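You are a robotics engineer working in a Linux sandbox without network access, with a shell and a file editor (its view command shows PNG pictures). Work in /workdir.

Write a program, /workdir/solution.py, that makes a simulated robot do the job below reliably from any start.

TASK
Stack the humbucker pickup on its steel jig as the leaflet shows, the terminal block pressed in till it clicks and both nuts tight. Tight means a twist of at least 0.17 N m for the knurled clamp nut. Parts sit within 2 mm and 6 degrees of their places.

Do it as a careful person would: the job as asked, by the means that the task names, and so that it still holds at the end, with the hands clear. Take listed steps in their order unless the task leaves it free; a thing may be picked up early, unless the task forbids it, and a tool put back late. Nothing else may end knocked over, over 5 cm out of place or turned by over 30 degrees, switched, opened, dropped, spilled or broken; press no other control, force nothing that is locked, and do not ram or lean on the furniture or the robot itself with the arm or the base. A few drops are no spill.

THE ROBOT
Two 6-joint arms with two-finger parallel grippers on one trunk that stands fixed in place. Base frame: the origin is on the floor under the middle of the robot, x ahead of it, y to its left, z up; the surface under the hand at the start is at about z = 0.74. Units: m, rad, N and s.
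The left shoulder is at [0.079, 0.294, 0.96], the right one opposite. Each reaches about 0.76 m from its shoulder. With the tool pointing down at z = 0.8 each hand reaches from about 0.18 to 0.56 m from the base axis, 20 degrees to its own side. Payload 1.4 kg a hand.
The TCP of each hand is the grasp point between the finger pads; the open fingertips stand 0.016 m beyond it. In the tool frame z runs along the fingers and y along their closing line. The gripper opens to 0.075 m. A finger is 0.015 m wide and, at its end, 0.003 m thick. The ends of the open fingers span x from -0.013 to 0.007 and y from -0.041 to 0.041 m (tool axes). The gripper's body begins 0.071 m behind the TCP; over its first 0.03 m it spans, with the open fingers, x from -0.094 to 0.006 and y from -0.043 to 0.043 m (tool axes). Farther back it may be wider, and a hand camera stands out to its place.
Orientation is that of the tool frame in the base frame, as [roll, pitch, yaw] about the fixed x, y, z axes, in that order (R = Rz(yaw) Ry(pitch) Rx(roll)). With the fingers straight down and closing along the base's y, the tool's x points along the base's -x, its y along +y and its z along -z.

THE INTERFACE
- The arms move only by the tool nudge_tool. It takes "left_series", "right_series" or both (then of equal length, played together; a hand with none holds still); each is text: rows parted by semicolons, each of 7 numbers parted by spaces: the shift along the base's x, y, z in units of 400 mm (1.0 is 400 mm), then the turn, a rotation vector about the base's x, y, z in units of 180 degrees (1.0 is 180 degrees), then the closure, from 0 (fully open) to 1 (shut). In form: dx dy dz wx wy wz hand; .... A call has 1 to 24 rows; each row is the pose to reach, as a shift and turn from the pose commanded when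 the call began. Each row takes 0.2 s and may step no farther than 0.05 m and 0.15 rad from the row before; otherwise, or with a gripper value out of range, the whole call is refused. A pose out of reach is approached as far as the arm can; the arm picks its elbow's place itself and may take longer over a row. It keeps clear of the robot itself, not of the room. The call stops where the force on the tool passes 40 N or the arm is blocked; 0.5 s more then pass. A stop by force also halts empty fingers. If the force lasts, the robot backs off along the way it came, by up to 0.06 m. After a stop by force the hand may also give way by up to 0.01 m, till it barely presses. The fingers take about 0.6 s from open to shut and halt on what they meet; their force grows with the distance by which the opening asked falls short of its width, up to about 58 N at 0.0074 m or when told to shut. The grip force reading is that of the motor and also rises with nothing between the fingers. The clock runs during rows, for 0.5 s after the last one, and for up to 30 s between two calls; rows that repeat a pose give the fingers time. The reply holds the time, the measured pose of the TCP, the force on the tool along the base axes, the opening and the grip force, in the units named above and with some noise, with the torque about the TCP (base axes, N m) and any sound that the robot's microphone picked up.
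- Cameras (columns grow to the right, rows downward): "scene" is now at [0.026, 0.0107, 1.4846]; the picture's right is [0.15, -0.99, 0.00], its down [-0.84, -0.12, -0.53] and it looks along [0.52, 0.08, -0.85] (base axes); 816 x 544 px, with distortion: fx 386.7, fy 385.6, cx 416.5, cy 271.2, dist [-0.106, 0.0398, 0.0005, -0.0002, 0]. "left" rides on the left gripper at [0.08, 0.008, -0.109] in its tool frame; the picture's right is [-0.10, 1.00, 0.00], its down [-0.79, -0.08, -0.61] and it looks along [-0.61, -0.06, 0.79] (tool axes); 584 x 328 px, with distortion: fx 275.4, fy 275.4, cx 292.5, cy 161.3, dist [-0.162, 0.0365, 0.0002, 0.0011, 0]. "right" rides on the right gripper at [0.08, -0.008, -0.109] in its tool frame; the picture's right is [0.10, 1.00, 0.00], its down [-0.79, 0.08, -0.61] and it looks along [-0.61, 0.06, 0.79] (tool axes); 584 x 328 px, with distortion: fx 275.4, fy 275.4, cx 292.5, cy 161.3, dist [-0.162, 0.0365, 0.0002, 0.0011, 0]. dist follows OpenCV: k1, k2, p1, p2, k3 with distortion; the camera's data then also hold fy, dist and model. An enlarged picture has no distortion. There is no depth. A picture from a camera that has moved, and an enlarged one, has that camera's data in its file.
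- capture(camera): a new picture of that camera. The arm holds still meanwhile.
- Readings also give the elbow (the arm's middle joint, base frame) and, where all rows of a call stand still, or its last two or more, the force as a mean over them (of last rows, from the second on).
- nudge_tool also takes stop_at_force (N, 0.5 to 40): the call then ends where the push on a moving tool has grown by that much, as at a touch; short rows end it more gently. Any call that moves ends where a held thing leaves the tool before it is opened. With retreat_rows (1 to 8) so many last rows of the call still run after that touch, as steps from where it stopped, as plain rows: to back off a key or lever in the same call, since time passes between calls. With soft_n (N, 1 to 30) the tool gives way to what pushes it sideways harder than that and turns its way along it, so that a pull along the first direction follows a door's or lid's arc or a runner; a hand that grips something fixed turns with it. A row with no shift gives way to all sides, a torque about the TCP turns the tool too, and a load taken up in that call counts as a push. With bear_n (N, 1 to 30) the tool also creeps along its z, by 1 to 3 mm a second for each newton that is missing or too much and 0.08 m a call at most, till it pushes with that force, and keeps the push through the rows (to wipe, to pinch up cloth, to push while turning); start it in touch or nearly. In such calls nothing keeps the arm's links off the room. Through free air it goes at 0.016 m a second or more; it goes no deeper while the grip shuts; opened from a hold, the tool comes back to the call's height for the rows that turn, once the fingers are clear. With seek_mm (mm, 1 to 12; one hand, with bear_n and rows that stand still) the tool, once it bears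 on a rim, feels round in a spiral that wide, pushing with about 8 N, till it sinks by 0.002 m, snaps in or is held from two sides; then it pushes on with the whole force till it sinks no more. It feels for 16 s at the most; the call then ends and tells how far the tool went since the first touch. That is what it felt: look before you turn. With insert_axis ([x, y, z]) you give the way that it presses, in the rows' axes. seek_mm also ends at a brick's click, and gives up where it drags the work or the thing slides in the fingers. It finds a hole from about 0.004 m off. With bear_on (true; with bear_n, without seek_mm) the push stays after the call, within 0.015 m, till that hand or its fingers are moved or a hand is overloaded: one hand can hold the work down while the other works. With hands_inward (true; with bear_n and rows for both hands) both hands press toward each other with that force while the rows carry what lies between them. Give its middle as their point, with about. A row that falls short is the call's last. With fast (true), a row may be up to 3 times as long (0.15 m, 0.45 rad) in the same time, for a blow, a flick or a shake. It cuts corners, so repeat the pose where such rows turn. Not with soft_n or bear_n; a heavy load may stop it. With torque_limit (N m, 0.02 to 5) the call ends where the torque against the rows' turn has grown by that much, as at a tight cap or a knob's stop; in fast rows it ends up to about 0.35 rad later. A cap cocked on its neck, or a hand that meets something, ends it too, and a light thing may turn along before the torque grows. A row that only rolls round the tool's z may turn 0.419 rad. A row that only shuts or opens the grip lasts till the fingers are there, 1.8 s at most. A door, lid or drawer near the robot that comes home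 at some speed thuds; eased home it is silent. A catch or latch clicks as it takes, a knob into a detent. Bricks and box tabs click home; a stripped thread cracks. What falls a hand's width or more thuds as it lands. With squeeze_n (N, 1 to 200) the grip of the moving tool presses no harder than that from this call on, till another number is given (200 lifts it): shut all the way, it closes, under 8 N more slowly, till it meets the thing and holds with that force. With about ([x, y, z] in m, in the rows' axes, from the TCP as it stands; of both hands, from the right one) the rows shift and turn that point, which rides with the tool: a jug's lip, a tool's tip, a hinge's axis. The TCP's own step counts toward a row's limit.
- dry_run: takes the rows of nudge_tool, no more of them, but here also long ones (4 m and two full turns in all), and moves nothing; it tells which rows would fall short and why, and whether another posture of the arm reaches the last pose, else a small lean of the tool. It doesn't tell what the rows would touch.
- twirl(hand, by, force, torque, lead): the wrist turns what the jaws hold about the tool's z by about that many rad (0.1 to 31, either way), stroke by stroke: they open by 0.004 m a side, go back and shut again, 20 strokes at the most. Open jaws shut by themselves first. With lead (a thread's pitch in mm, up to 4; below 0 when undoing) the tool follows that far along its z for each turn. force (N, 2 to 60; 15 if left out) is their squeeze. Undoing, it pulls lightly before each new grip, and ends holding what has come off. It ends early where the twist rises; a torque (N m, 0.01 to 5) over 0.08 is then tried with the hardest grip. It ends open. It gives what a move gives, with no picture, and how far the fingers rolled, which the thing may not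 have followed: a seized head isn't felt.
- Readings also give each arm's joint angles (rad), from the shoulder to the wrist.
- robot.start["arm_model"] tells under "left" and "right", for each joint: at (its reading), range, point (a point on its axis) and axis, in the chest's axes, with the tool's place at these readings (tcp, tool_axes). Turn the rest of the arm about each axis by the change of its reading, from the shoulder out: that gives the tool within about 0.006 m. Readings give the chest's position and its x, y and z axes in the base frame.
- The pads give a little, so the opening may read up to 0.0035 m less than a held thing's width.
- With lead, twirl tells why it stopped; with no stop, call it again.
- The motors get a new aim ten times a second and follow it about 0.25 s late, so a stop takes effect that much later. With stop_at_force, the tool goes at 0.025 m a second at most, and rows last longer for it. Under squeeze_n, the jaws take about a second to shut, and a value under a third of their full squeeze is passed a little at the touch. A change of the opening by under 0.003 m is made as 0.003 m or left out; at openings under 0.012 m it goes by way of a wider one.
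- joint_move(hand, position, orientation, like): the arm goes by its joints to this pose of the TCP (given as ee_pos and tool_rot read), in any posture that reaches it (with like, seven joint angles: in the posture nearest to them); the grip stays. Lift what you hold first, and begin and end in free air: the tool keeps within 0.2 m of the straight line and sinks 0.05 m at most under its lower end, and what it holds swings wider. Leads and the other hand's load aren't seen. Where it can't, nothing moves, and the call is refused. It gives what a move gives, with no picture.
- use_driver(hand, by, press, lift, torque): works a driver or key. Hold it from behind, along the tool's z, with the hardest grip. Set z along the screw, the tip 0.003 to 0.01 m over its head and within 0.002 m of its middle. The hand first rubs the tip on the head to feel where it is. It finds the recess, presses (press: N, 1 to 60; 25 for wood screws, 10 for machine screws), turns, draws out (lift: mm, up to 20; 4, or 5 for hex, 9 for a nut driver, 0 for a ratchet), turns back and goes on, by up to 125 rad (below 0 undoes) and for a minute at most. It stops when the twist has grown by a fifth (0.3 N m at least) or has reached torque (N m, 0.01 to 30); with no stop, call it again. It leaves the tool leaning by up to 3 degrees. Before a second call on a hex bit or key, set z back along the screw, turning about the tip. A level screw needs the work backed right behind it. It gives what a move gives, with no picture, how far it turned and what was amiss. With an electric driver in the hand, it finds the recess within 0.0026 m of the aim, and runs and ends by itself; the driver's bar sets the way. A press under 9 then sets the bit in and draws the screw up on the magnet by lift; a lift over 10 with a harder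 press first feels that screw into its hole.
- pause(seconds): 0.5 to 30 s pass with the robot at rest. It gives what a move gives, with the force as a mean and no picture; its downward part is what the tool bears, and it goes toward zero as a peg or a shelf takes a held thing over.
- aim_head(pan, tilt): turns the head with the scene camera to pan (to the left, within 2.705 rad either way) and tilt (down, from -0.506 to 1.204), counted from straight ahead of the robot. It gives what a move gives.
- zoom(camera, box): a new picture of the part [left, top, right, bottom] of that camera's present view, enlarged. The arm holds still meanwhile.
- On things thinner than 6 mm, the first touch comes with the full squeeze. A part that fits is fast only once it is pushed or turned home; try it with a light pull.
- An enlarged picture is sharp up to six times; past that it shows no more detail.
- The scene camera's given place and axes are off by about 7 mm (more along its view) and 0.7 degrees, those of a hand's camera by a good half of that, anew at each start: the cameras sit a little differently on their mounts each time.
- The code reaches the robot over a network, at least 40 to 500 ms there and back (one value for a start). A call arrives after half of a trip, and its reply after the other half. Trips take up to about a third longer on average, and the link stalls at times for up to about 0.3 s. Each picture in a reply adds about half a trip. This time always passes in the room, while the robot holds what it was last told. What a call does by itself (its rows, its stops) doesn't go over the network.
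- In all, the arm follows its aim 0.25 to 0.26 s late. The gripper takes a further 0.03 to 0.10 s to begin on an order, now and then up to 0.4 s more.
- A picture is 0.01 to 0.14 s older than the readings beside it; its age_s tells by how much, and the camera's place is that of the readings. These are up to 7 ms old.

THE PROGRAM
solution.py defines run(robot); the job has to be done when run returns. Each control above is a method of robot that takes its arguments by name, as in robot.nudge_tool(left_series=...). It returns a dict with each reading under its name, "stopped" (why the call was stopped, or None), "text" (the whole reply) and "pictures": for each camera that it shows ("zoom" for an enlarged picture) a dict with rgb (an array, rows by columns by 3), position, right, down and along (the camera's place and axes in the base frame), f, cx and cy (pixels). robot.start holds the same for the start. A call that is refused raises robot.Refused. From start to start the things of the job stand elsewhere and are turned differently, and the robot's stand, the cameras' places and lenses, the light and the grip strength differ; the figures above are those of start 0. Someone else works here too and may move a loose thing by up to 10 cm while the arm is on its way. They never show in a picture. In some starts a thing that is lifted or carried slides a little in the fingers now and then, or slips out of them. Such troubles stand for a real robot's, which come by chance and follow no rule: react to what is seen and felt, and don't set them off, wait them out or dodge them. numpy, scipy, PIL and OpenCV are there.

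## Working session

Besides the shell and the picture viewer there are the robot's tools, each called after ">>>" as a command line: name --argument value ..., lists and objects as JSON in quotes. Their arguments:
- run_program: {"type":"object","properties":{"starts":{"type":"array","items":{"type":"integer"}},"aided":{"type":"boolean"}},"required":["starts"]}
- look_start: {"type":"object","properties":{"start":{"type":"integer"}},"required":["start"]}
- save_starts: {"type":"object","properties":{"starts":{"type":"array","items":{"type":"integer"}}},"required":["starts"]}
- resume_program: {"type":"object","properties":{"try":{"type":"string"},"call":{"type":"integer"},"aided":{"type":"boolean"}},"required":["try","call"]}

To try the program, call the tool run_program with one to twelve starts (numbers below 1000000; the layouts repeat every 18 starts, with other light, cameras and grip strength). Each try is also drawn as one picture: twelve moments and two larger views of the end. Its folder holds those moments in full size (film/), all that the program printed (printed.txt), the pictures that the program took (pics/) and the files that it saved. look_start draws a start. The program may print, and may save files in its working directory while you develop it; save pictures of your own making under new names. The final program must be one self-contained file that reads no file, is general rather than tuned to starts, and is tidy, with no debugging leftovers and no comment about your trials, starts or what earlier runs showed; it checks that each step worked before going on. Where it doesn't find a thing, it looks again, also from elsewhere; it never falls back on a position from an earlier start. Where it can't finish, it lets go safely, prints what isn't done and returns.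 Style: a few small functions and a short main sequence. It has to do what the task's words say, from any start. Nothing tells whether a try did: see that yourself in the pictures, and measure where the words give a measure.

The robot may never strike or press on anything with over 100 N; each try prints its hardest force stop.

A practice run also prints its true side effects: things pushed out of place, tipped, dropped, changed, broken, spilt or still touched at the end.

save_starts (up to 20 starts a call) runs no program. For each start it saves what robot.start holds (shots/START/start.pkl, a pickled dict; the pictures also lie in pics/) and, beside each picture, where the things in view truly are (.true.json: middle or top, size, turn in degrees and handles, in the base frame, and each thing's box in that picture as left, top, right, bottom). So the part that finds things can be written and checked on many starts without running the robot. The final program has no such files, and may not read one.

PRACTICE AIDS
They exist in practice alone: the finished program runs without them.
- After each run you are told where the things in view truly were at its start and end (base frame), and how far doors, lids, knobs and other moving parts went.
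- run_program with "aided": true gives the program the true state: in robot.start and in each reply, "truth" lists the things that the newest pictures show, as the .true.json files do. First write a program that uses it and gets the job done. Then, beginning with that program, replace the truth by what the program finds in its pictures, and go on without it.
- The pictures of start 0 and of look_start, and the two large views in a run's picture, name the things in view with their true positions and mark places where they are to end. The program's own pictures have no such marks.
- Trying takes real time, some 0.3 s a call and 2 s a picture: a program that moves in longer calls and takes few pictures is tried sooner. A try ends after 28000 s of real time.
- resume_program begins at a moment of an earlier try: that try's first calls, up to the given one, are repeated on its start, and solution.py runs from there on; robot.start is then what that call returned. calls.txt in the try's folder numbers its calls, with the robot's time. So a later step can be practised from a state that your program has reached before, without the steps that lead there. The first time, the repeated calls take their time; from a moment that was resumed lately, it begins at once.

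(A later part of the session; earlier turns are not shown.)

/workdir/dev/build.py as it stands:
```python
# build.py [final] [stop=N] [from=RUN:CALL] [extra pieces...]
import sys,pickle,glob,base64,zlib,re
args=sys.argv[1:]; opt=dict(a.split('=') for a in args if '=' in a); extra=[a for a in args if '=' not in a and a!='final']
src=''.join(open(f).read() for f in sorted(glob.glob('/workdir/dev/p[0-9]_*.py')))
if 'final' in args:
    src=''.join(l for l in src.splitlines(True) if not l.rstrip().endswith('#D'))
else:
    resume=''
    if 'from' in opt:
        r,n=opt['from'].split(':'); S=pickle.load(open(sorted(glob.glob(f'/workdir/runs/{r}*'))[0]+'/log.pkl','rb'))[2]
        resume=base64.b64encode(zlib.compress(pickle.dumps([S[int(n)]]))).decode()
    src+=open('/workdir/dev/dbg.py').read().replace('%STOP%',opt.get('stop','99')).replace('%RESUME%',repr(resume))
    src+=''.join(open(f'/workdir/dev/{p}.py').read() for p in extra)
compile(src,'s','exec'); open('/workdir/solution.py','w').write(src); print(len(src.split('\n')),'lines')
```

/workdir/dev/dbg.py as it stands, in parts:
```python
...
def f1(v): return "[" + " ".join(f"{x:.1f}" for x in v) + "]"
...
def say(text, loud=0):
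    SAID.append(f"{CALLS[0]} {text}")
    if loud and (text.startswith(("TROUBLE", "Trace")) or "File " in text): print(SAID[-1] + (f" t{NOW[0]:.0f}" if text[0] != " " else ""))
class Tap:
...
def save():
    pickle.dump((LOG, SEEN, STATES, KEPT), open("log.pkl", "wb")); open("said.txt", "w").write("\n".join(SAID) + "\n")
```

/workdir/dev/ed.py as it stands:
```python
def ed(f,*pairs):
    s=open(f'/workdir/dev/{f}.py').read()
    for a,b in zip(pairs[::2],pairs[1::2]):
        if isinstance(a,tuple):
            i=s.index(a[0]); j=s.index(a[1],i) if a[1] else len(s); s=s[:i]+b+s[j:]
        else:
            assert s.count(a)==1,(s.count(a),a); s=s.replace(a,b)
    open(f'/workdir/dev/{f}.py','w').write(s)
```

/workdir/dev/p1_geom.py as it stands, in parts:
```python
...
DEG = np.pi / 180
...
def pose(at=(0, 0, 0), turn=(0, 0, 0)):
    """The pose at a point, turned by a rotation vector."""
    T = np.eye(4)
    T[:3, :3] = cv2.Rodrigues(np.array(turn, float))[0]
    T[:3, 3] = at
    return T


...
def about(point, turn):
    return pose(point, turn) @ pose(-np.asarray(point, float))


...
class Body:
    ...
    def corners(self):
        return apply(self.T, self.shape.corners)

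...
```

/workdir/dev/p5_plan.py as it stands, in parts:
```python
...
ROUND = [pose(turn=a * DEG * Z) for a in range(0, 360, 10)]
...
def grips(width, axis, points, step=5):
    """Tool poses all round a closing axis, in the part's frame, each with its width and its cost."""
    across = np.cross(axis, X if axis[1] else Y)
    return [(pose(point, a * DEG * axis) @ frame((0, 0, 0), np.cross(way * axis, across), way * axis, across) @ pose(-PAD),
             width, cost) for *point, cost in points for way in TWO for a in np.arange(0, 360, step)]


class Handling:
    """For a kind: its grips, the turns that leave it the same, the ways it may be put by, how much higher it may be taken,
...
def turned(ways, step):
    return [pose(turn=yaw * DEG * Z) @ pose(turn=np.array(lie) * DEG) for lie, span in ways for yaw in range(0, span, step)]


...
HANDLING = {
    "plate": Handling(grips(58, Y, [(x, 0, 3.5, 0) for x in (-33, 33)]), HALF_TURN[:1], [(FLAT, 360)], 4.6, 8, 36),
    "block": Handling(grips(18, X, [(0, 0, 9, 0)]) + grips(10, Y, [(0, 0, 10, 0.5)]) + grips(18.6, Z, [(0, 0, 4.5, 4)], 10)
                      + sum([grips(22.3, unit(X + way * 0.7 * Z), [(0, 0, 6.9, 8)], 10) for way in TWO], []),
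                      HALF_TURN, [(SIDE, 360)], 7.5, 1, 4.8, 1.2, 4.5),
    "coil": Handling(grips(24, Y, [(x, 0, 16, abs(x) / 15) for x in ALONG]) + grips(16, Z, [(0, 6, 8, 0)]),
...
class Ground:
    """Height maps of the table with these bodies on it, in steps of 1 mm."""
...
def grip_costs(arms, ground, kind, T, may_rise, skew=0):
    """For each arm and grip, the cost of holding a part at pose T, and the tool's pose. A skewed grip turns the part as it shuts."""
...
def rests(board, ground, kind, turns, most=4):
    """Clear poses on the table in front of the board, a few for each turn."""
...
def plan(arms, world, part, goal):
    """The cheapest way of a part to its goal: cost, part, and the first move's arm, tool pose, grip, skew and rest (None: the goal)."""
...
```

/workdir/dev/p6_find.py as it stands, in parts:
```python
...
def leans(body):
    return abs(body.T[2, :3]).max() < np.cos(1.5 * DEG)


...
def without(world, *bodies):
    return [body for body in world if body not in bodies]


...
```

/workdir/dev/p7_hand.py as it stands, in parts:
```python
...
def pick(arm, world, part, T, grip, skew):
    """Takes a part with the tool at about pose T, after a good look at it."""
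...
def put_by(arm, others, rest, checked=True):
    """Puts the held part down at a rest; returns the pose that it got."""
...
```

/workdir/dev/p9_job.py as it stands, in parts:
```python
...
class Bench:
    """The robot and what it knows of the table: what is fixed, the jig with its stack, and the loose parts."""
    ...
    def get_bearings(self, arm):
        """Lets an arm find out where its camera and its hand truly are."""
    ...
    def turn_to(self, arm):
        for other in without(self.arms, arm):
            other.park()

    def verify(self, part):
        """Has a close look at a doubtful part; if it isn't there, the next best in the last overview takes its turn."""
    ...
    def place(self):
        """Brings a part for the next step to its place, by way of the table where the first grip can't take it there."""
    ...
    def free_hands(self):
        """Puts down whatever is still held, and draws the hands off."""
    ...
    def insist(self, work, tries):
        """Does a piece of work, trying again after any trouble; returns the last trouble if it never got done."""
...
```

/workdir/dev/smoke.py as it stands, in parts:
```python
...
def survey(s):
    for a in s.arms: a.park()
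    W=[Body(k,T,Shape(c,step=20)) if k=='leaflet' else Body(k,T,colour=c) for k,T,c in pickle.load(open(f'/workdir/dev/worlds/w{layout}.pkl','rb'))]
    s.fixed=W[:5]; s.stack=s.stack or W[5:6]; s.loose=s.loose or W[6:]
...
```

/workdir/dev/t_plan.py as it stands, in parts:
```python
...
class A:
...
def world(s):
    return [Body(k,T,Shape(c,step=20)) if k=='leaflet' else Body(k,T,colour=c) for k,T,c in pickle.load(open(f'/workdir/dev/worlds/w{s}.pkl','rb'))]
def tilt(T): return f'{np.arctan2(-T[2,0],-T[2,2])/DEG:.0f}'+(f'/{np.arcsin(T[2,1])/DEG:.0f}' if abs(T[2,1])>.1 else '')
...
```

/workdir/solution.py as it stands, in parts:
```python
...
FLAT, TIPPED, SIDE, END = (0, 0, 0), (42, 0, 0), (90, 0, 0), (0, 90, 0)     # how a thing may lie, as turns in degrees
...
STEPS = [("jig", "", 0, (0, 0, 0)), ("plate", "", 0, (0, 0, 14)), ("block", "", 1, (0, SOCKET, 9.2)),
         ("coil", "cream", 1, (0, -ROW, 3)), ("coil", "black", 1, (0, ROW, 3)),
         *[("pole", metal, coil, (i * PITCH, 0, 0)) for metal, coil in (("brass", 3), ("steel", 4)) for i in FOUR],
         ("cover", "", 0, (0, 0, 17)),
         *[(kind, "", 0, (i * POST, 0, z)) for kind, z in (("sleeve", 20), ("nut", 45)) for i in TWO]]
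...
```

```bash
cd /workdir/dev; cat p4_arm.py
```

```text
# ---------------------------------------------------------------- the arms

UPPER, FORE, WRIST, TOOL, ELBOW_SET = 264.0, 252.3, 74.1, np.array([44.5, 0, 166.0]), 0.24
LOW = np.array([-2.0, -1.53, ELBOW_SET + np.arccos(0.99), -1.535, -1.535, -2.06])
HIGH = np.array([2.0, 2.05, 2.9, 1.535, 1.535, 2.06])
INWARD = 1.12                        # swung farther inward, the elbow meets the trunk
STIFFNESS = np.array([80, 80, 80, 10, 10, 10])      # of the joints, in N m for each rad
OPEN, SAFE = 75.0, 820.0


def joints(base, T):
    """Joint angles for tool poses (any leading axes), and how far the arm stays from their limits and from the trunk."""
    R = T[..., :3, :3]
    wrist = T[..., :3, 3] - R @ TOOL - base
    swing = np.arctan2(wrist[..., 1], wrist[..., 0])
    c, s = np.cos(swing)[..., None], np.sin(swing)[..., None]
    out, across = c * R[..., 0, :] + s * R[..., 1, :], c * R[..., 1, :] - s * R[..., 0, :]
    pitch = np.arctan2(out[..., 2], R[..., 2, 2]) % (2 * np.pi)
    r, z = norm(wrist[..., :2]) - 20 - WRIST * np.sin(pitch), wrist[..., 2] - WRIST * np.cos(pitch)
    stretch = (r * r + z * z - UPPER ** 2 - FORE ** 2) / (2 * UPPER * FORE)
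    bend = np.arccos(stretch.clip(-1, 0.99))
    shoulder = np.arctan2(r, z) - np.arctan2(FORE * np.sin(bend), UPPER + FORE * np.cos(bend))
    q = np.stack([swing, shoulder, bend + ELBOW_SET, pitch - shoulder - bend - ELBOW_SET,
                  -np.arcsin(across[..., 2].clip(-1, 1)), np.arctan2(across[..., 0], across[..., 1])], -1)
    margin = np.minimum(np.minimum(q - LOW, HIGH - q).min(-1), INWARD + np.sign(base[1]) * swing)
    room = np.minimum(T[..., 0, :] @ [80, 0, -109, 1] - 215, norm(T[..., :2, :] @ [-44, 0, -110, 1]) - 235)
    return q, np.minimum(np.minimum(margin, room / 400), 0.43 * (0.99 - stretch))


def tool_pose(base, q):
    T = pose(base, q[0] * Z) @ pose(20 * X, q[1] * Y) @ pose(UPPER * Z, (q[2] - ELBOW_SET) * Y)
    return T @ pose(FORE * Z, (q[3] + ELBOW_SET) * Y) @ pose(WRIST * Z, q[4] * X) @ pose(turn=q[5] * Z) @ pose(TOOL)


def rates(base, q):
    """How the tool's pose changes with each joint, a row for each."""
    return np.array([offset(tool_pose(base, q), tool_pose(base, q + d)) for d in np.eye(6) * 1e-3]) * 1e3


def offset(a, b):
    """The shift and the turn, in the base's axes, that lead from one pose to another."""
    return np.r_[b[:3, 3] - a[:3, 3], turn_of(b @ inv(a))]


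def shifted(T, by):
    by = np.r_[by, np.zeros(6 - len(by))]
    return pose(by[:3]) @ about(T[:3, 3], by[3:]) @ T


class Camera:
    def __init__(self, robot, name):
        self.robot, self.name, self.white, picture = robot, name, 215, robot.start["pictures"][name]
        self.size = np.array(picture["rgb"].shape[1::-1])
        self.lens = np.array([[picture["f"], 0, picture["cx"]], [0, picture.get("fy", picture["f"]), picture["cy"]], [0, 0, 1]])
        self.dist = np.array(picture.get("dist", np.zeros(5)), float)

    def zoom(self, T, points):
        """A picture, as much enlarged as still shows these points, of the camera at pose T."""
        seen = apply(inv(T), points)
        seen[:, 2] = np.maximum(seen[:, 2], norm(seen[:, :2]) / 1.6)
        pixels = cv2.projectPoints(seen, np.zeros(3), np.zeros(3), self.lens, self.dist)[0][:, 0].clip(0, self.size)
        half = self.size / 2 * np.clip((np.ptp(pixels, axis=0) / self.size).max(), 1 / 6, 1)
        middle = np.clip((pixels.min(0) + pixels.max(0)) / 2, half, self.size - half)
        box = np.r_[middle - half, middle + half].round().astype(int).tolist()
        return View(self.robot.zoom(camera=self.name, box=box)["pictures"]["zoom"], T, self.white)


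def eased(length):
    """Shares of a way that is so many full rows long, slow at both ends."""
    n = int(np.ceil(1.6 * length)) + 1
    return (1 - np.cos(np.pi * np.arange(1, n + 1) / n)) / 2


def rows_for(step, mm=45):
    return max(norm(step[:3]) / mm, norm(step[3:]) / 0.135)


def glide(a, b, mm=45):
    step = offset(a, b)
    return [shifted(a, step * share) for share in eased(rows_for(step, mm))]


class Arm:
    """An arm with its hand and camera. Its poses are true ones: the readings, set right by what the camera has seen."""

    def __init__(self, robot, side):
        self.robot, self.side, self.camera = robot, side, Camera(robot, side)
        points = 1000 * (np.array(robot.start["arm_model"][side]["point"]) + robot.start["chest position"])
        self.base = np.r_[points[0, :2], points[1, 2]]
        self.heard = ""
        self.note(robot.start)
        self.mount = inv(self.read) @ camera_pose(robot.start["pictures"][side])
        self.aim, self.asked = self.read, OPEN
        self.error, self.sag = np.zeros(6), np.zeros(6)     # from the reading to the truth, from the aim to the reading
        self.errors, self.failures, self.held, self.width, self.parked = [], [], None, 0, False

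    def note(self, reply):
        self.reply = reply
        self.heard += str(reply.get("heard", ""))
        self.read = pose(1000 * np.array(reply[self.side + "_ee_pos"]))
        self.read[:3, :3] = Rotation.from_euler("xyz", reply[self.side + "_tool_rot"]).as_matrix()
        self.opening = 1000 * reply[self.side + "_gripper_width"]

    @property
    def tool(self):
        return shifted(self.read, self.error)

    def margin(self, T):
        """How far the joints, as the motors count them, stay from their limits at these true poses."""
        error = self.errors[-1][-1] if self.errors else self.error
        read = pose(turn=-error[3:]) @ T
        read[..., :3, 3] = T[..., :3, 3] - error[:3]
        return joints(self.base, read)[1]

    def aim_for(self, T):
        return shifted(T, -self.error - self.sag)

    def reachable(self, T):
        """The pose itself, or the nearest one that the joints allow."""
        q, margin = joints(self.base, T)
        return T if margin > -1e-4 else tool_pose(self.base, q.clip(LOW, HIGH))

    def send(self, aims, **options):
        """Sends one call's rows; tells whether the arm got to their end. A stop that comes from outside is a trouble."""
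        rows = [[*offset(self.aim, aim) / np.repeat([400, np.pi], 3), 1 - self.asked / OPEN] for aim in aims]
        series = ";".join(" ".join(f"{value:.6f}" for value in row) for row in rows)
        self.note(self.robot.nudge_tool(**{self.side + "_series": series}, **options))
        if reason := self.reply["stopped"]:
            self.aim = self.read
            if "torque_limit" not in options and "blocked;" not in reason:
                raise Trouble(reason)
        elif reason := re.search(r"out of reach\D*(\d+)(?:.*?short by ([\d.]+) m)?", self.reply["text"]):
            before, aim = [self.aim, *aims][int(reason[1]) - 1:][:2]
            back = offset(aim, before)
            self.aim = shifted(aim, back * min(1, 1000 * float(reason[2] or 0) / (norm(back[:3]) + 0.1)))
        else:
            self.aim = aims[-1]
        return not reason

    def play(self, aims, **options):
        """Sends the hand through these aims; tells whether it got to their end."""
        aims = [self.reachable(aim) for aim in aims]
        steps = [(a, offset(a, b)) for a, b in zip([self.aim, *aims], aims)]
        aims = [shifted(a, step * share) for a, step in steps for share in np.linspace(0, 1, 2 + int(rows_for(step) / 1.05))[1:]]
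        return all(self.send(aims[first:first + 24], **options) for first in range(0, len(aims), 24))

    def follow(self, aims):
        """Sends the hand through these aims; tells whether it got to their end or near it."""
        return self.play(aims) or norm(offset(aims[-1], self.aim)[:3]) < 15

    def shaken(self, aim, rows=10, size=0.012):
        """Aims that shake the joints out of their friction, less and less, round this aim."""
        q = joints(self.base, aim)[0]
        back = inv(tool_pose(self.base, q)) @ aim
        return [tool_pose(self.base, q + (-1) ** i * a * np.array([0.5, 1.7, -1.3, 1.1, -0.9, 1])) @ back
                for i, a in enumerate(np.r_[np.linspace(size, size / 4, rows - 1), 0])]

    def go(self, T, before=(), mm=30):
        """Goes straight to a pose, after the aims before, and comes to rest there free of friction."""
        aim = self.aim_for(T)
        if not self.follow([*before, *glide(before[-1] if before else self.aim, aim, mm), *self.shaken(aim)]):
            raise Trouble("the arm doesn't reach there")
        short = offset(self.aim, self.read) - self.sag
        if norm(short[:3]) > 30:
            raise Trouble("something is in the hand's way")
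        self.sag += 0.5 * short / max(1, norm(short[:3]) / 8)

    def pressing(self, T, force, ahead=0):
        """The aim that bends the soft joints so that the tool, held up at pose T, presses down, and ahead, with these forces."""
        aim = self.aim_for(T)
        q = joints(self.base, aim)[0]
        bent = (q + rates(self.base, q)[:, :3] @ [ahead, 0, -force] / 1000 / STIFFNESS).clip(LOW, HIGH)
        return tool_pose(self.base, bent) @ inv(tool_pose(self.base, q)) @ aim

    def grip(self, opening, **options):
        self.asked = float(np.clip(opening, 0, OPEN))
        self.play([self.aim], **options)

    def own(self):
        """The fingers and what they hold, as bodies."""
        return fingers(self.tool, self.opening) + ([self.held.at(self.tool @ self.held.T)] if self.held else [])

    def above(self, T):
        """The pose over T at which the hand and its load pass over everything."""
        points = np.vstack([Ground.hand[:, :3]] + ([apply(self.held.T, self.held.shape.corners)] if self.held else []))
        for _ in range(3):
            T = self.reachable(pose(max(0, SAFE - apply(T, points)[:, 2].min()) * Z) @ T)
        return T

    def causes(self, T):
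        """The joint angles at a pose, and how offsets of the joints and of the table would show there."""
        q = joints(self.base, T)[0]
        return q, np.hstack([0.03 * rates(self.base, q).T, np.diag([8, 8, 8, 0.01, 0.01, 0.01])])

    def likely_error(self, T):
        """The error to be expected at a pose, from those seen so far, the near and late ones counting most."""
        q, here = self.causes(T)
        rows, seen = [np.eye(12)], [np.zeros(12)]
        for age, (at, there, error) in enumerate(self.errors[::-1]):
            noise = np.repeat([0.7, 0.005], 3) * (1 + norm(q - at) / 0.2 + age / 10)
            rows.append(there / noise[:, None])
            seen.append(error / noise)
        return here @ np.linalg.lstsq(np.vstack(rows), np.concatenate(seen), rcond=None)[0]

    def way_over(self, T, error):
        """The aims that lead up, and then across by the joints, to over a pose at which the readings have this error."""
        up = self.aim_for(self.above(self.tool))
        a, b = joints(self.base, np.array([up, shifted(self.above(T), -error - self.sag)]))[0]
        way = [tool_pose(self.base, a + (b - a) * share) for share in np.linspace(0, 1, 11)]
        length = 10 * max(rows_for(offset(p, q), 42) for p, q in zip(way, way[1:]))
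        return glide(self.aim, up, 30) + [self.above(tool_pose(self.base, a + (b - a) * share)) for share in eased(length)]

    def travel(self, T):
        """Goes over everything to a pose. Where the arm falls short, it steps toward the middle of its reach and starts anew."""
        error, self.parked = self.likely_error(T), False
        for _ in range(6):
            if self.follow(self.way_over(T, error)):
                self.error = error
                return self.go(T)
            aside = X if "robot's body" in self.reply["text"] else unit(self.base - self.aim[:3, 3])
            self.play([pose(12 * aside) @ self.aim])
        raise Trouble("the arm doesn't get across")

    def park(self):
        if not self.parked:
            side = np.sign(self.base[1])
            self.travel(pose([170, 500 * side, 1000], side * Z) @ pose(turn=np.pi * Y))
            self.parked = True

    def calibrate(self):
        """Finds the camera's true place on the hand from how it sees the fingers."""
        looks = []
        for opening in (OPEN, 35):
            self.grip(opening)
            view = self.camera.zoom(self.mount, [[6, side * (opening / 2 + 12), z] for side in TWO for z in (26, -20)])
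            looks.append((view, fingers(np.eye(4), self.opening)))

        def fitted(motion):
            shares = []
            for (view, bodies), spread, search in zip([looks[0], looks[0], *looks], (3, 3, 3, 0.15), (3, 0, 0, 0)):
                step, share = fit([view], [b.at(motion @ b.T) for b in bodies], [], np.eye(4), [spread] * 3 + [0.002] * 3, search)
                motion, shares = step @ motion, shares + [share]
            return sum(shares[-2:]), motion

        across = range(-8, 9, 4)
        starts = [pose(self.mount[:3, :3] @ [right, down, along]) for right in across for down in across for along in range(-15, 16, 5)]
        self.mount = inv(max(map(fitted, starts), key=lambda found: found[0])[1]) @ self.mount

    def view(self, points):
        return self.camera.zoom(self.tool @ self.mount, points)

    def correct(self, view, motion):
        """Takes in that the scene showed itself moved in this view."""
        self.error = offset(self.read, inv(motion) @ self.tool)
        view.T = self.tool @ self.mount

    def look(self, points, scene):
        """A picture round these points, with the hand's true pose found from the known bodies in it."""
        view, tool, own = self.view(points), self.tool, self.own()
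        if len(outline(view, scene, own)[0]) < 100:     # too little is in sight to go by
            view.share = 0.5
            return view
        motion, view.share = fit([view], scene, own, tool, [3] * 3 + [0.015] * 3, 5)
        starts = [(about(tool[:3, 3], roll * DEG * view.T[:3, 2]), 22) for roll in (0, -2, 2, -4, 4, -6, 6)]
        starts += [(pose(view.T[:3, :3] @ shift), 5) for shift in ring(11, 0, n=8)]
        for start, reach in starts if view.share < 0.7 or not self.errors else starts[:1]:
            for search in (reach, 3):
                step, share = fit([view], [b.at(start @ b.T) for b in scene], own, tool, [6] * 3 + [0.05] * 3, search, (9, 6, 4, 3))
                start = step @ start
            if share > view.share + 0.03:
                motion, view.share = start, share
        if view.share > 0.45:
            self.correct(view, motion)
            self.errors.append((*self.causes(self.tool), self.error))
        return view
```

```bash
cd /workdir/dev; export OMP_NUM_THREADS=1 OPENBLAS_NUM_THREADS=1; cat > x_nut.py <<'E'


def run(robot):
    robot = Tap(robot)
    STEPS[1:1] = STEPS[16:18]; del STEPS[-2:]
    bench = Bench(robot); bench.survey()
    for arm in bench.arms: bench.get_bearings(arm)
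    nuts = [b for b in bench.loose if b.kind == "nut"]
    try:
        for part in nuts:
            bench.verify(part)
        for part, lie in zip(nuts, ((OVER, 1), (SIDE, 360))):
            goal = None
            for _ in range(4):
                others = without(bench.world, part)
                if goal is None:
                    G = rests(bench.fixed[0], Ground(others), "nut", turned([lie], 90)); goal = G[len(G) * 2 // 7]
                cost, bench.taken, arm, T, grip, skew, rest = plan(bench.arms, bench.world, part, goal)
                say(f"File flip {lie} cost {cost:.0f} {arm.side} tilt {np.arctan2(-T[2, 0], -T[2, 2]) / DEG:.0f} to {f1((goal if rest is None else rest)[:3, 3])} {f1((goal if rest is None else rest)[:3, 2])}", 1)
                bench.turn_to(arm); pick(arm, bench.world, part, T, grip, skew)
                part.T = put_by(arm, others, goal if rest is None else rest)
                if rest is None: break
    except Trouble as t:
        say(f"TROUBLE in flips {t}", 1)
    def work():
        if bench.troubles or len(bench.stack) == 1:
            bench.free_hands(); bench.survey()
        bench.place()
    for _ in range(2):
        print(bench.insist(work, 4))
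    bench.insist(bench.free_hands, 2); save()
E
python build.py && python smoke.py 3 2>&1 | tail -3; python build.py x_nut && timeout 200 python smoke.py 3 2>&1 | tail -12
```

```text
1883 lines
2285 TROUBLE 17: the nut doesn't get tight t5514
2510 TROUBLE 17: the nut doesn't get tight t6062
Not done, as the nut doesn't get tight: nut, nut.
1914 lines
41 File flip ((180, 0, 0), 1) cost inf left tilt 0 to [305.4 -2.6 751.7] [0.0 -0.0 -1.0] t108
60 TROUBLE in flips the fingers don't get round it t163
None
None
```

```bash
cd /workdir/dev; export OMP_NUM_THREADS=1 OPENBLAS_NUM_THREADS=1
python - <<'E'
from ed import ed
ed('p5_plan', '''Handling(grips(24.8, Y, [(0, 0, 9, 0)], 2.5), ROUND, [(FLAT, 1), (SIDE, 360)], 3, 0, 5, 4.6, 4.5)''', '''Handling(grips(24.8, Y, [(0, 0, 9, 0)], 2.5) + grips(24.8, Y, [(0, 0, 3.5, 4)]),
                    ROUND, [(FLAT, 1), (SIDE, 360)], 3, 0, 5, 4.6, 4.5)''')
ed('x_nut', '''    try:
        for part in nuts:''', '''    HANDLING["nut"].drop = 3
    try:
        for part in nuts:''', '''    def work():''', '''    HANDLING["nut"].drop = 0
    def work():''')
E
cat > t_nutplan.py <<'E'
from t_plan import *
for s in (0,3,9):
  arms=[A(300),A(-300)]; W=world(s); jig=[b for b in W if b.kind=='jig'][0]
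  nut=[b for b in W if b.kind=='nut'][0]; goal=jig.T@pose([66,0,45]); T0=nut.T
  for lie,yaw in ((OVER,0),(SIDE,0),(SIDE,90),(SIDE,225)):
    nut.T=pose(T0[:3,3],yaw*DEG*Z)@pose(turn=np.array(lie)*DEG); nut.T[2,3]+=T0[2,3]-nut.corners[:,2].min(); txt=f'{s} {f1(nut.middle)} {lie} {yaw}:'; t=time.time()
    for n in range(5):
        c,_,arm,T,g,skew,rest=plan(arms,W,nut,goal)
        if np.isinf(c): txt+=' FAIL'; break
        txt+=f' {arm.side}{tilt(T)}s{skew/DEG:.0f}c{c:.0f}g{int(g>=288)}'+(f'->{f1(rest[:3,2])}' if rest is not None else '')
        if rest is None: break
        nut.T=rest
    print(txt,f'{time.time()-t:.0f}s')
E
python t_nutplan.py;  python build.py x_nut && timeout 200 python smoke.py 3 2>&1 | tail -12
```

```text
0 [554.0 209.4 756.9] (180, 0, 0) 0: FAIL 4s
0 [554.0 203.5 763.4] (90, 0, 0) 0: L5/-10s0c14g0->[0.0 1.0 0.0] L50s0c10g0 4s
0 [559.9 209.4 763.4] (90, 0, 0) 90: L17s0c17g0->[-0.7 -0.7 0.0] L50s0c12g0 6s
0 [549.9 213.5 763.4] (90, 0, 0) 225: L47s0c12g0 3s
3 [556.4 12.1 756.9] (180, 0, 0) 0: FAIL 4s
3 [556.4 6.2 763.4] (90, 0, 0) 0: L-12/-10s0c17g0->[0.0 1.0 0.0] L50s0c10g0 4s
3 [562.3 12.1 763.4] (90, 0, 0) 90: R30/10s0c17g0->[0.0 1.0 0.0] L50s0c10g0 4s
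3 [552.3 16.2 763.4] (90, 0, 0) 225: L47/-10s0c14g0 4s
9 [593.6 -41.5 756.9] (180, 0, 0) 0: FAIL 3s
9 [593.6 -47.4 763.4] (90, 0, 0) 0: R-2/20s0c17g0->[0.0 1.0 0.0] L50s0c10g0 4s
9 [599.5 -41.5 763.4] (90, 0, 0) 90: R33/10s0c17g0->[0.0 1.0 0.0] L50s0c10g0 4s
9 [589.5 -37.4 763.4] (90, 0, 0) 225: L50s0c10g0 4s
1917 lines
41 File flip ((180, 0, 0), 1) cost inf left tilt 0 to [305.4 -2.6 751.7] [0.0 -0.0 -1.0] t108
60 TROUBLE in flips the fingers don't get round it t163
None
None
```

```bash
cd /workdir/dev; export OMP_NUM_THREADS=1 OPENBLAS_NUM_THREADS=1
python - <<'E'
from ed import ed
ed('p5_plan', '''ROUND, [(FLAT, 1), (SIDE, 360)], 3, 0, 5, 4.6, 4.5)''', '''ROUND, [(FLAT, 1), (SIDE, 360), ((100, 0, 0), 360)], 3, 0, 5, 4.6, 4.5)''')
ed('t_nutplan', '''        nut.T=rest
''', '''        nut.T=rest
        if leans(nut): nut.T=about(nut.middle,-nut.T[:3,0]*10*DEG)@nut.T; nut.T[2,3]+=740-nut.corners[:,2].min()
''', '(0,3,9)', '(0,3,9,4,13)', '((OVER,0),(SIDE,0),(SIDE,90),(SIDE,225))', '((OVER,0),(SIDE,90),(FLAT,0))')
E
python t_nutplan.py
```

```text
0 [554.0 209.4 756.9] (180, 0, 0) 0: L40s0c28g1->[0.0 1.0 -0.2] L50s0c10g0 12s
0 [559.9 209.4 763.4] (90, 0, 0) 90: L17s0c17g0->[-0.7 -0.7 0.0] L50s0c12g0 12s
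0 [554.0 209.4 756.9] (0, 0, 0) 0: L17s0c2g0 0s
3 [556.4 12.1 756.9] (180, 0, 0) 0: L45s0c29g1->[0.0 1.0 -0.2] L50s0c10g0 6s
3 [562.3 12.1 763.4] (90, 0, 0) 90: R30/10s0c17g0->[0.0 1.0 0.0] L50s0c10g0 6s
3 [556.4 12.1 756.9] (0, 0, 0) 0: L30s0c3g0 0s
9 [593.6 -41.5 756.9] (180, 0, 0) 0: L45s0c30g1->[0.0 1.0 -0.2] L50s0c10g0 12s
9 [599.5 -41.5 763.4] (90, 0, 0) 90: R33/10s0c17g0->[0.0 1.0 0.0] L50s0c10g0 6s
9 [593.6 -41.5 756.9] (0, 0, 0) 0: R35s0c5g0 0s
4 [678.0 101.6 756.9] (180, 0, 0) 0: L45s0c31g1->[0.7 0.7 -0.2] L5s0c13g0->[0.0 1.0 0.0] L50s0c10g0 15s
4 [683.8 101.6 763.4] (90, 0, 0) 90: L45/-10s20c30g0->[-0.7 -0.7 0.0] L50s0c11g0 14s
4 [678.0 101.6 756.9] (0, 0, 0) 0: L43s0c10g0 0s
13 [634.9 372.6 756.9] (180, 0, 0) 0: L40s0c29g1->[0.0 1.0 -0.2] L50s0c10g0 11s
13 [640.8 372.6 763.4] (90, 0, 0) 90: L35s0c18g0->[-0.7 -0.7 0.0] L50s0c12g0 11s
13 [634.9 372.6 756.9] (0, 0, 0) 0: L32s0c4g0 0s
```

```bash
cd /workdir/dev; export OMP_NUM_THREADS=1 OPENBLAS_NUM_THREADS=1
python - <<'E'
from ed import ed
ed('x_nut', '''zip(nuts, ((OVER, 1), (SIDE, 360))):''', '''zip([nuts[0], nuts[0], nuts[1]], (((82, 0, 0), 360), ((168, 0, 0), 360), ((82, 0, 0), 360))):''',
 '''goal = G[len(G) * 2 // 7]''', '''ground = Ground(others); goal = min(G, key=lambda T: (grip_costs(bench.arms, ground, "nut", T, 3)[0] + grip_costs(bench.arms, ground, "nut", part.T, 3)[0]).min())''',
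 '''                if rest is None: break''', '''                if rest is None: break
            if lie[0][0] == 82:
                part.T = about(part.middle, part.T[:3, 0] * 8 * DEG) @ part.T; part.T[2, 3] += 740 - part.corners[:, 2].min()''')
E
python build.py x_nut && timeout 300 python smoke.py 3 2>&1 | tail -12
```

```text
1919 lines
41 File flip ((82, 0, 0), 360) cost 9 left tilt 47 to [345.7 101.5 752.0] [0.0 1.0 0.1] t108
64 File flip ((168, 0, 0), 360) cost 13 left tilt -35 to [345.7 106.1 754.0] [0.0 0.2 -1.0] t168
83 File flip ((82, 0, 0), 360) cost 10 right tilt 47 to [305.3 -63.4 752.0] [0.0 1.0 0.1] t215
None
None
```

```bash
cd /workdir; tail -8 solution.py
```

```text
    HANDLING["nut"].drop = 0
    def work():
        if bench.troubles or len(bench.stack) == 1:
            bench.free_hands(); bench.survey()
        bench.place()
    for _ in range(2):
        print(bench.insist(work, 4))
    bench.insist(bench.free_hands, 2); save()
```

>>> run_program --starts '[3,9,0]'

```text
start 3: the program ran to its end; ended at 1353 s after 474 calls; force stops 0; side effects: none; picture: runs/031_start3/film.png
truly, at the start (base frame, m): potting jig middle [0.475, 0.05, 0.776], turned -90.0 degrees; pickup base plate middle [0.426, 0.27, 0.768], turned -90.0 degrees; pickup coil middle [0.622, 0.304, 0.759], turned -74.0 degrees; pole piece middle [0.381, -0.097, 0.745], turned 90.0 degrees; pole piece middle [0.382, -0.134, 0.745], turned 90.0 degrees; pole piece middle [0.382, -0.21, 0.745], turned -91.0 degrees; pole piece middle [0.502, -0.172, 0.762], turned -13.0 degrees; pickup coil middle [0.529, 0.271, 0.759], turned 91.0 degrees; pole piece middle [0.388, -0.034, 0.751], turned -46.0 degrees; pole piece middle [0.467,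 -0.145, 0.763], turned 39.0 degrees; pole piece middle [0.569, -0.263, 0.762], turned -109.0 degrees; pole piece middle [0.463, -0.077, 0.762], turned -72.0 degrees; pickup cover middle [0.555, -0.16, 0.761], turned -93.0 degrees; clamp sleeve middle [0.626, -0.01, 0.761], turned -32.0 degrees; clamp sleeve middle [0.635, 0.158, 0.761], turned -119.0 degrees; knurled clamp nut middle [0.555, 0.01, 0.757], turned 34.0 degrees
truly, at the end (base frame, m): potting jig middle [0.475, 0.05, 0.776], turned -90.0 degrees; pickup base plate middle [0.426, 0.27, 0.768], turned -90.0 degrees; pickup coil middle [0.622, 0.304, 0.759], turned -74.0 degrees; pole piece middle [0.381, -0.097, 0.745], turned 90.0 degrees; pole piece middle [0.382, -0.134, 0.745], turned 90.0 degrees; pole piece middle [0.382, -0.21, 0.745], turned -91.0 degrees; pole piece middle [0.502, -0.172, 0.762], turned -13.0 degrees; pickup coil middle [0.529, 0.271, 0.759], turned 91.0 degrees; pole piece middle [0.388, -0.034, 0.751], turned -46.0 degrees; pole piece middle [0.468, -0.145, 0.763], turned 39.0 degrees; pole piece middle [0.569, -0.263, 0.762], turned -109.0 degrees; pole piece middle [0.463, -0.077, 0.762], turned -72.0 degrees; pickup cover middle [0.555, -0.16, 0.761], turned -93.0 degrees; clamp sleeve middle [0.626, -0.01, 0.761], turned -32.0 degrees; clamp sleeve middle [0.635, 0.158, 0.761], turned -119.0 degrees; knurled clamp nut middle [0.475, -0.016, 0.771], turned -38.0 degrees
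56 File flip ((82, 0, 0), 360) cost 9 left tilt 47 to [346.6 101.8 752.0] [0.0 1.0 0.1] t170
77 File flip ((168, 0, 0), 360) cost 13 left tilt -35 to [346.6 106.4 754.0] [0.0 0.2 -1.0] t238
94 File flip ((82, 0, 0), 360) cost 10 right tilt 47 to [306.2 -63.1 752.0] [0.0 1.0 0.1] t296
105 TROUBLE in flips it is not where it was t332
None
232 TROUBLE 2: it is not to be seen in its place t687
309 TROUBLE 2: it is not to be seen t896
386 TROUBLE 2: it is not to be seen t1106
471 TROUBLE 2: it is not to be seen t1337
it is not to be seen

start 9: the program ran to its end; ended at 621 s after 238 calls; force stops 0; side effects: none; picture: runs/031_start9/film.png
truly, at the start (base frame, m): potting jig middle [0.475, 0.05, 0.776], turned -90.0 degrees; pickup base plate middle [0.426, 0.27, 0.768], turned -90.0 degrees; pickup coil middle [0.633, 0.349, 0.759], turned -10.0 degrees; pole piece middle [0.625, -0.188, 0.762], turned -143.0 degrees; pole piece middle [0.401, 0.028, 0.762], turned 12.0 degrees; pole piece middle [0.435, -0.282, 0.745], turned -178.0 degrees; pole piece middle [0.383, -0.136, 0.745], turned 89.0 degrees; pickup coil middle [0.513, 0.3, 0.759], turned -95.0 degrees; pole piece middle [0.491, 0.164, 0.762], turned -73.0 degrees; pole piece middle [0.498, -0.201, 0.762], turned 97.0 degrees; pole piece middle [0.533, -0.257, 0.762], turned 103.0 degrees; pole piece middle [0.409, -0.061, 0.762], turned -120.0 degrees; pickup cover middle [0.555, -0.16, 0.761], turned -93.0 degrees; clamp sleeve middle [0.593, 0.263, 0.761], turned -9.0 degrees; clamp sleeve middle [0.616, 0.211, 0.761], turned 122.0 degrees; knurled clamp nut middle [0.533, 0.189, 0.757], turned 29.0 degrees
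truly, at the end (base frame, m): potting jig middle [0.475, 0.05, 0.776], turned -90.0 degrees; pickup base plate middle [0.426, 0.27, 0.768], turned -90.0 degrees; pickup coil middle [0.633, 0.349, 0.759], turned -10.0 degrees; pole piece middle [0.625, -0.188, 0.762], turned -143.0 degrees; pole piece middle [0.401, 0.028, 0.762], turned 12.0 degrees; pole piece middle [0.435, -0.282, 0.745], turned -178.0 degrees; pole piece middle [0.383, -0.136, 0.745], turned 89.0 degrees; pickup coil middle [0.513, 0.3, 0.759], turned -95.0 degrees; pole piece middle [0.491, 0.164, 0.762], turned -73.0 degrees; pole piece middle [0.498, -0.201, 0.762], turned 97.0 degrees; pole piece middle [0.533, -0.257, 0.762], turned 103.0 degrees; pole piece middle [0.409, -0.061, 0.762], turned -120.0 degrees; pickup cover middle [0.555, -0.16, 0.761], turned -93.0 degrees; clamp sleeve middle [0.593, 0.263, 0.761], turned -9.0 degrees; clamp sleeve middle [0.616, 0.211, 0.761], turned 122.0 degrees; knurled clamp nut middle [0.475, 0.116, 0.802], turned 63.0 degrees
52 File flip ((82, 0, 0), 360) cost 8 left tilt 45 to [308.0 114.6 752.0] [0.0 -1.0 0.1] t135
69 File flip ((168, 0, 0), 360) cost 13 left tilt -35 to [348.3 -2.3 754.0] [0.0 0.2 -1.0] t177
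89 File flip ((82, 0, 0), 360) cost 9 left tilt 48 to [347.8 169.8 752.0] [0.0 -1.0 0.1] t238
None
None

start 0: the program ran to its end; ended at 619 s after 229 calls; force stops 0; side effects: none; picture: runs/031_start0/film.png
truly, at the start (base frame, m): potting jig middle [0.475, 0.05, 0.776], turned -90.0 degrees; pickup base plate middle [0.426, 0.27, 0.768], turned -90.0 degrees; pickup coil middle [0.604, 0.295, 0.759], turned -3.0 degrees; pole piece middle [0.495, 0.189, 0.762], turned 76.0 degrees; pole piece middle [0.405, 0.042, 0.762], turned -178.0 degrees; pole piece middle [0.497, -0.184, 0.762], turned -171.0 degrees; pole piece middle [0.514, -0.275, 0.751], turned 46.0 degrees; pickup coil middle [0.525, 0.29, 0.759], turned -93.0 degrees; pole piece middle [0.405, -0.011, 0.762], turned 153.0 degrees; pole piece middle [0.407, -0.068, 0.762], turned -48.0 degrees; pole piece middle [0.383, -0.16, 0.745], turned 91.0 degrees; pole piece middle [0.501, -0.075, 0.762], turned 122.0 degrees; pickup cover middle [0.555, -0.16, 0.761], turned -93.0 degrees; clamp sleeve middle [0.64, 0.158, 0.761], turned -34.0 degrees; clamp sleeve middle [0.59, 0.086, 0.761], turned -22.0 degrees; knurled clamp nut middle [0.552, 0.207, 0.757], turned 102.0 degrees
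truly, at the end (base frame, m): potting jig middle [0.475, 0.05, 0.776], turned -90.0 degrees; pickup base plate middle [0.426, 0.27, 0.768], turned -90.0 degrees; pickup coil middle [0.604, 0.295, 0.759], turned -3.0 degrees; pole piece middle [0.495, 0.189, 0.762], turned 76.0 degrees; pole piece middle [0.405, 0.042, 0.762], turned -178.0 degrees; pole piece middle [0.497, -0.184, 0.762], turned -171.0 degrees; pole piece middle [0.514, -0.275, 0.751], turned 46.0 degrees; pickup coil middle [0.525, 0.29, 0.759], turned -93.0 degrees; pole piece middle [0.405, -0.011, 0.762], turned 153.0 degrees; pole piece middle [0.407, -0.068, 0.762], turned -48.0 degrees; pole piece middle [0.383, -0.16, 0.745], turned 91.0 degrees; pole piece middle [0.501, -0.075, 0.762], turned 122.0 degrees; pickup cover middle [0.555, -0.16, 0.761], turned -93.0 degrees; clamp sleeve middle [0.64, 0.158, 0.761], turned -34.0 degrees; clamp sleeve middle [0.59, 0.086, 0.761], turned -22.0 degrees; knurled clamp nut middle [0.475, 0.116, 0.802], turned 22.0 degrees
52 File flip ((82, 0, 0), 360) cost 7 left tilt 43 to [307.2 101.3 752.0] [0.0 1.0 0.1] t138
69 File flip ((168, 0, 0), 360) cost 12 left tilt -35 to [347.4 -4.0 754.0] [0.0 0.2 -1.0] t182
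86 File flip ((82, 0, 0), 360) cost 7 left tilt 43 to [307.2 101.3 752.0] [0.0 1.0 0.1] t238
None
None
```

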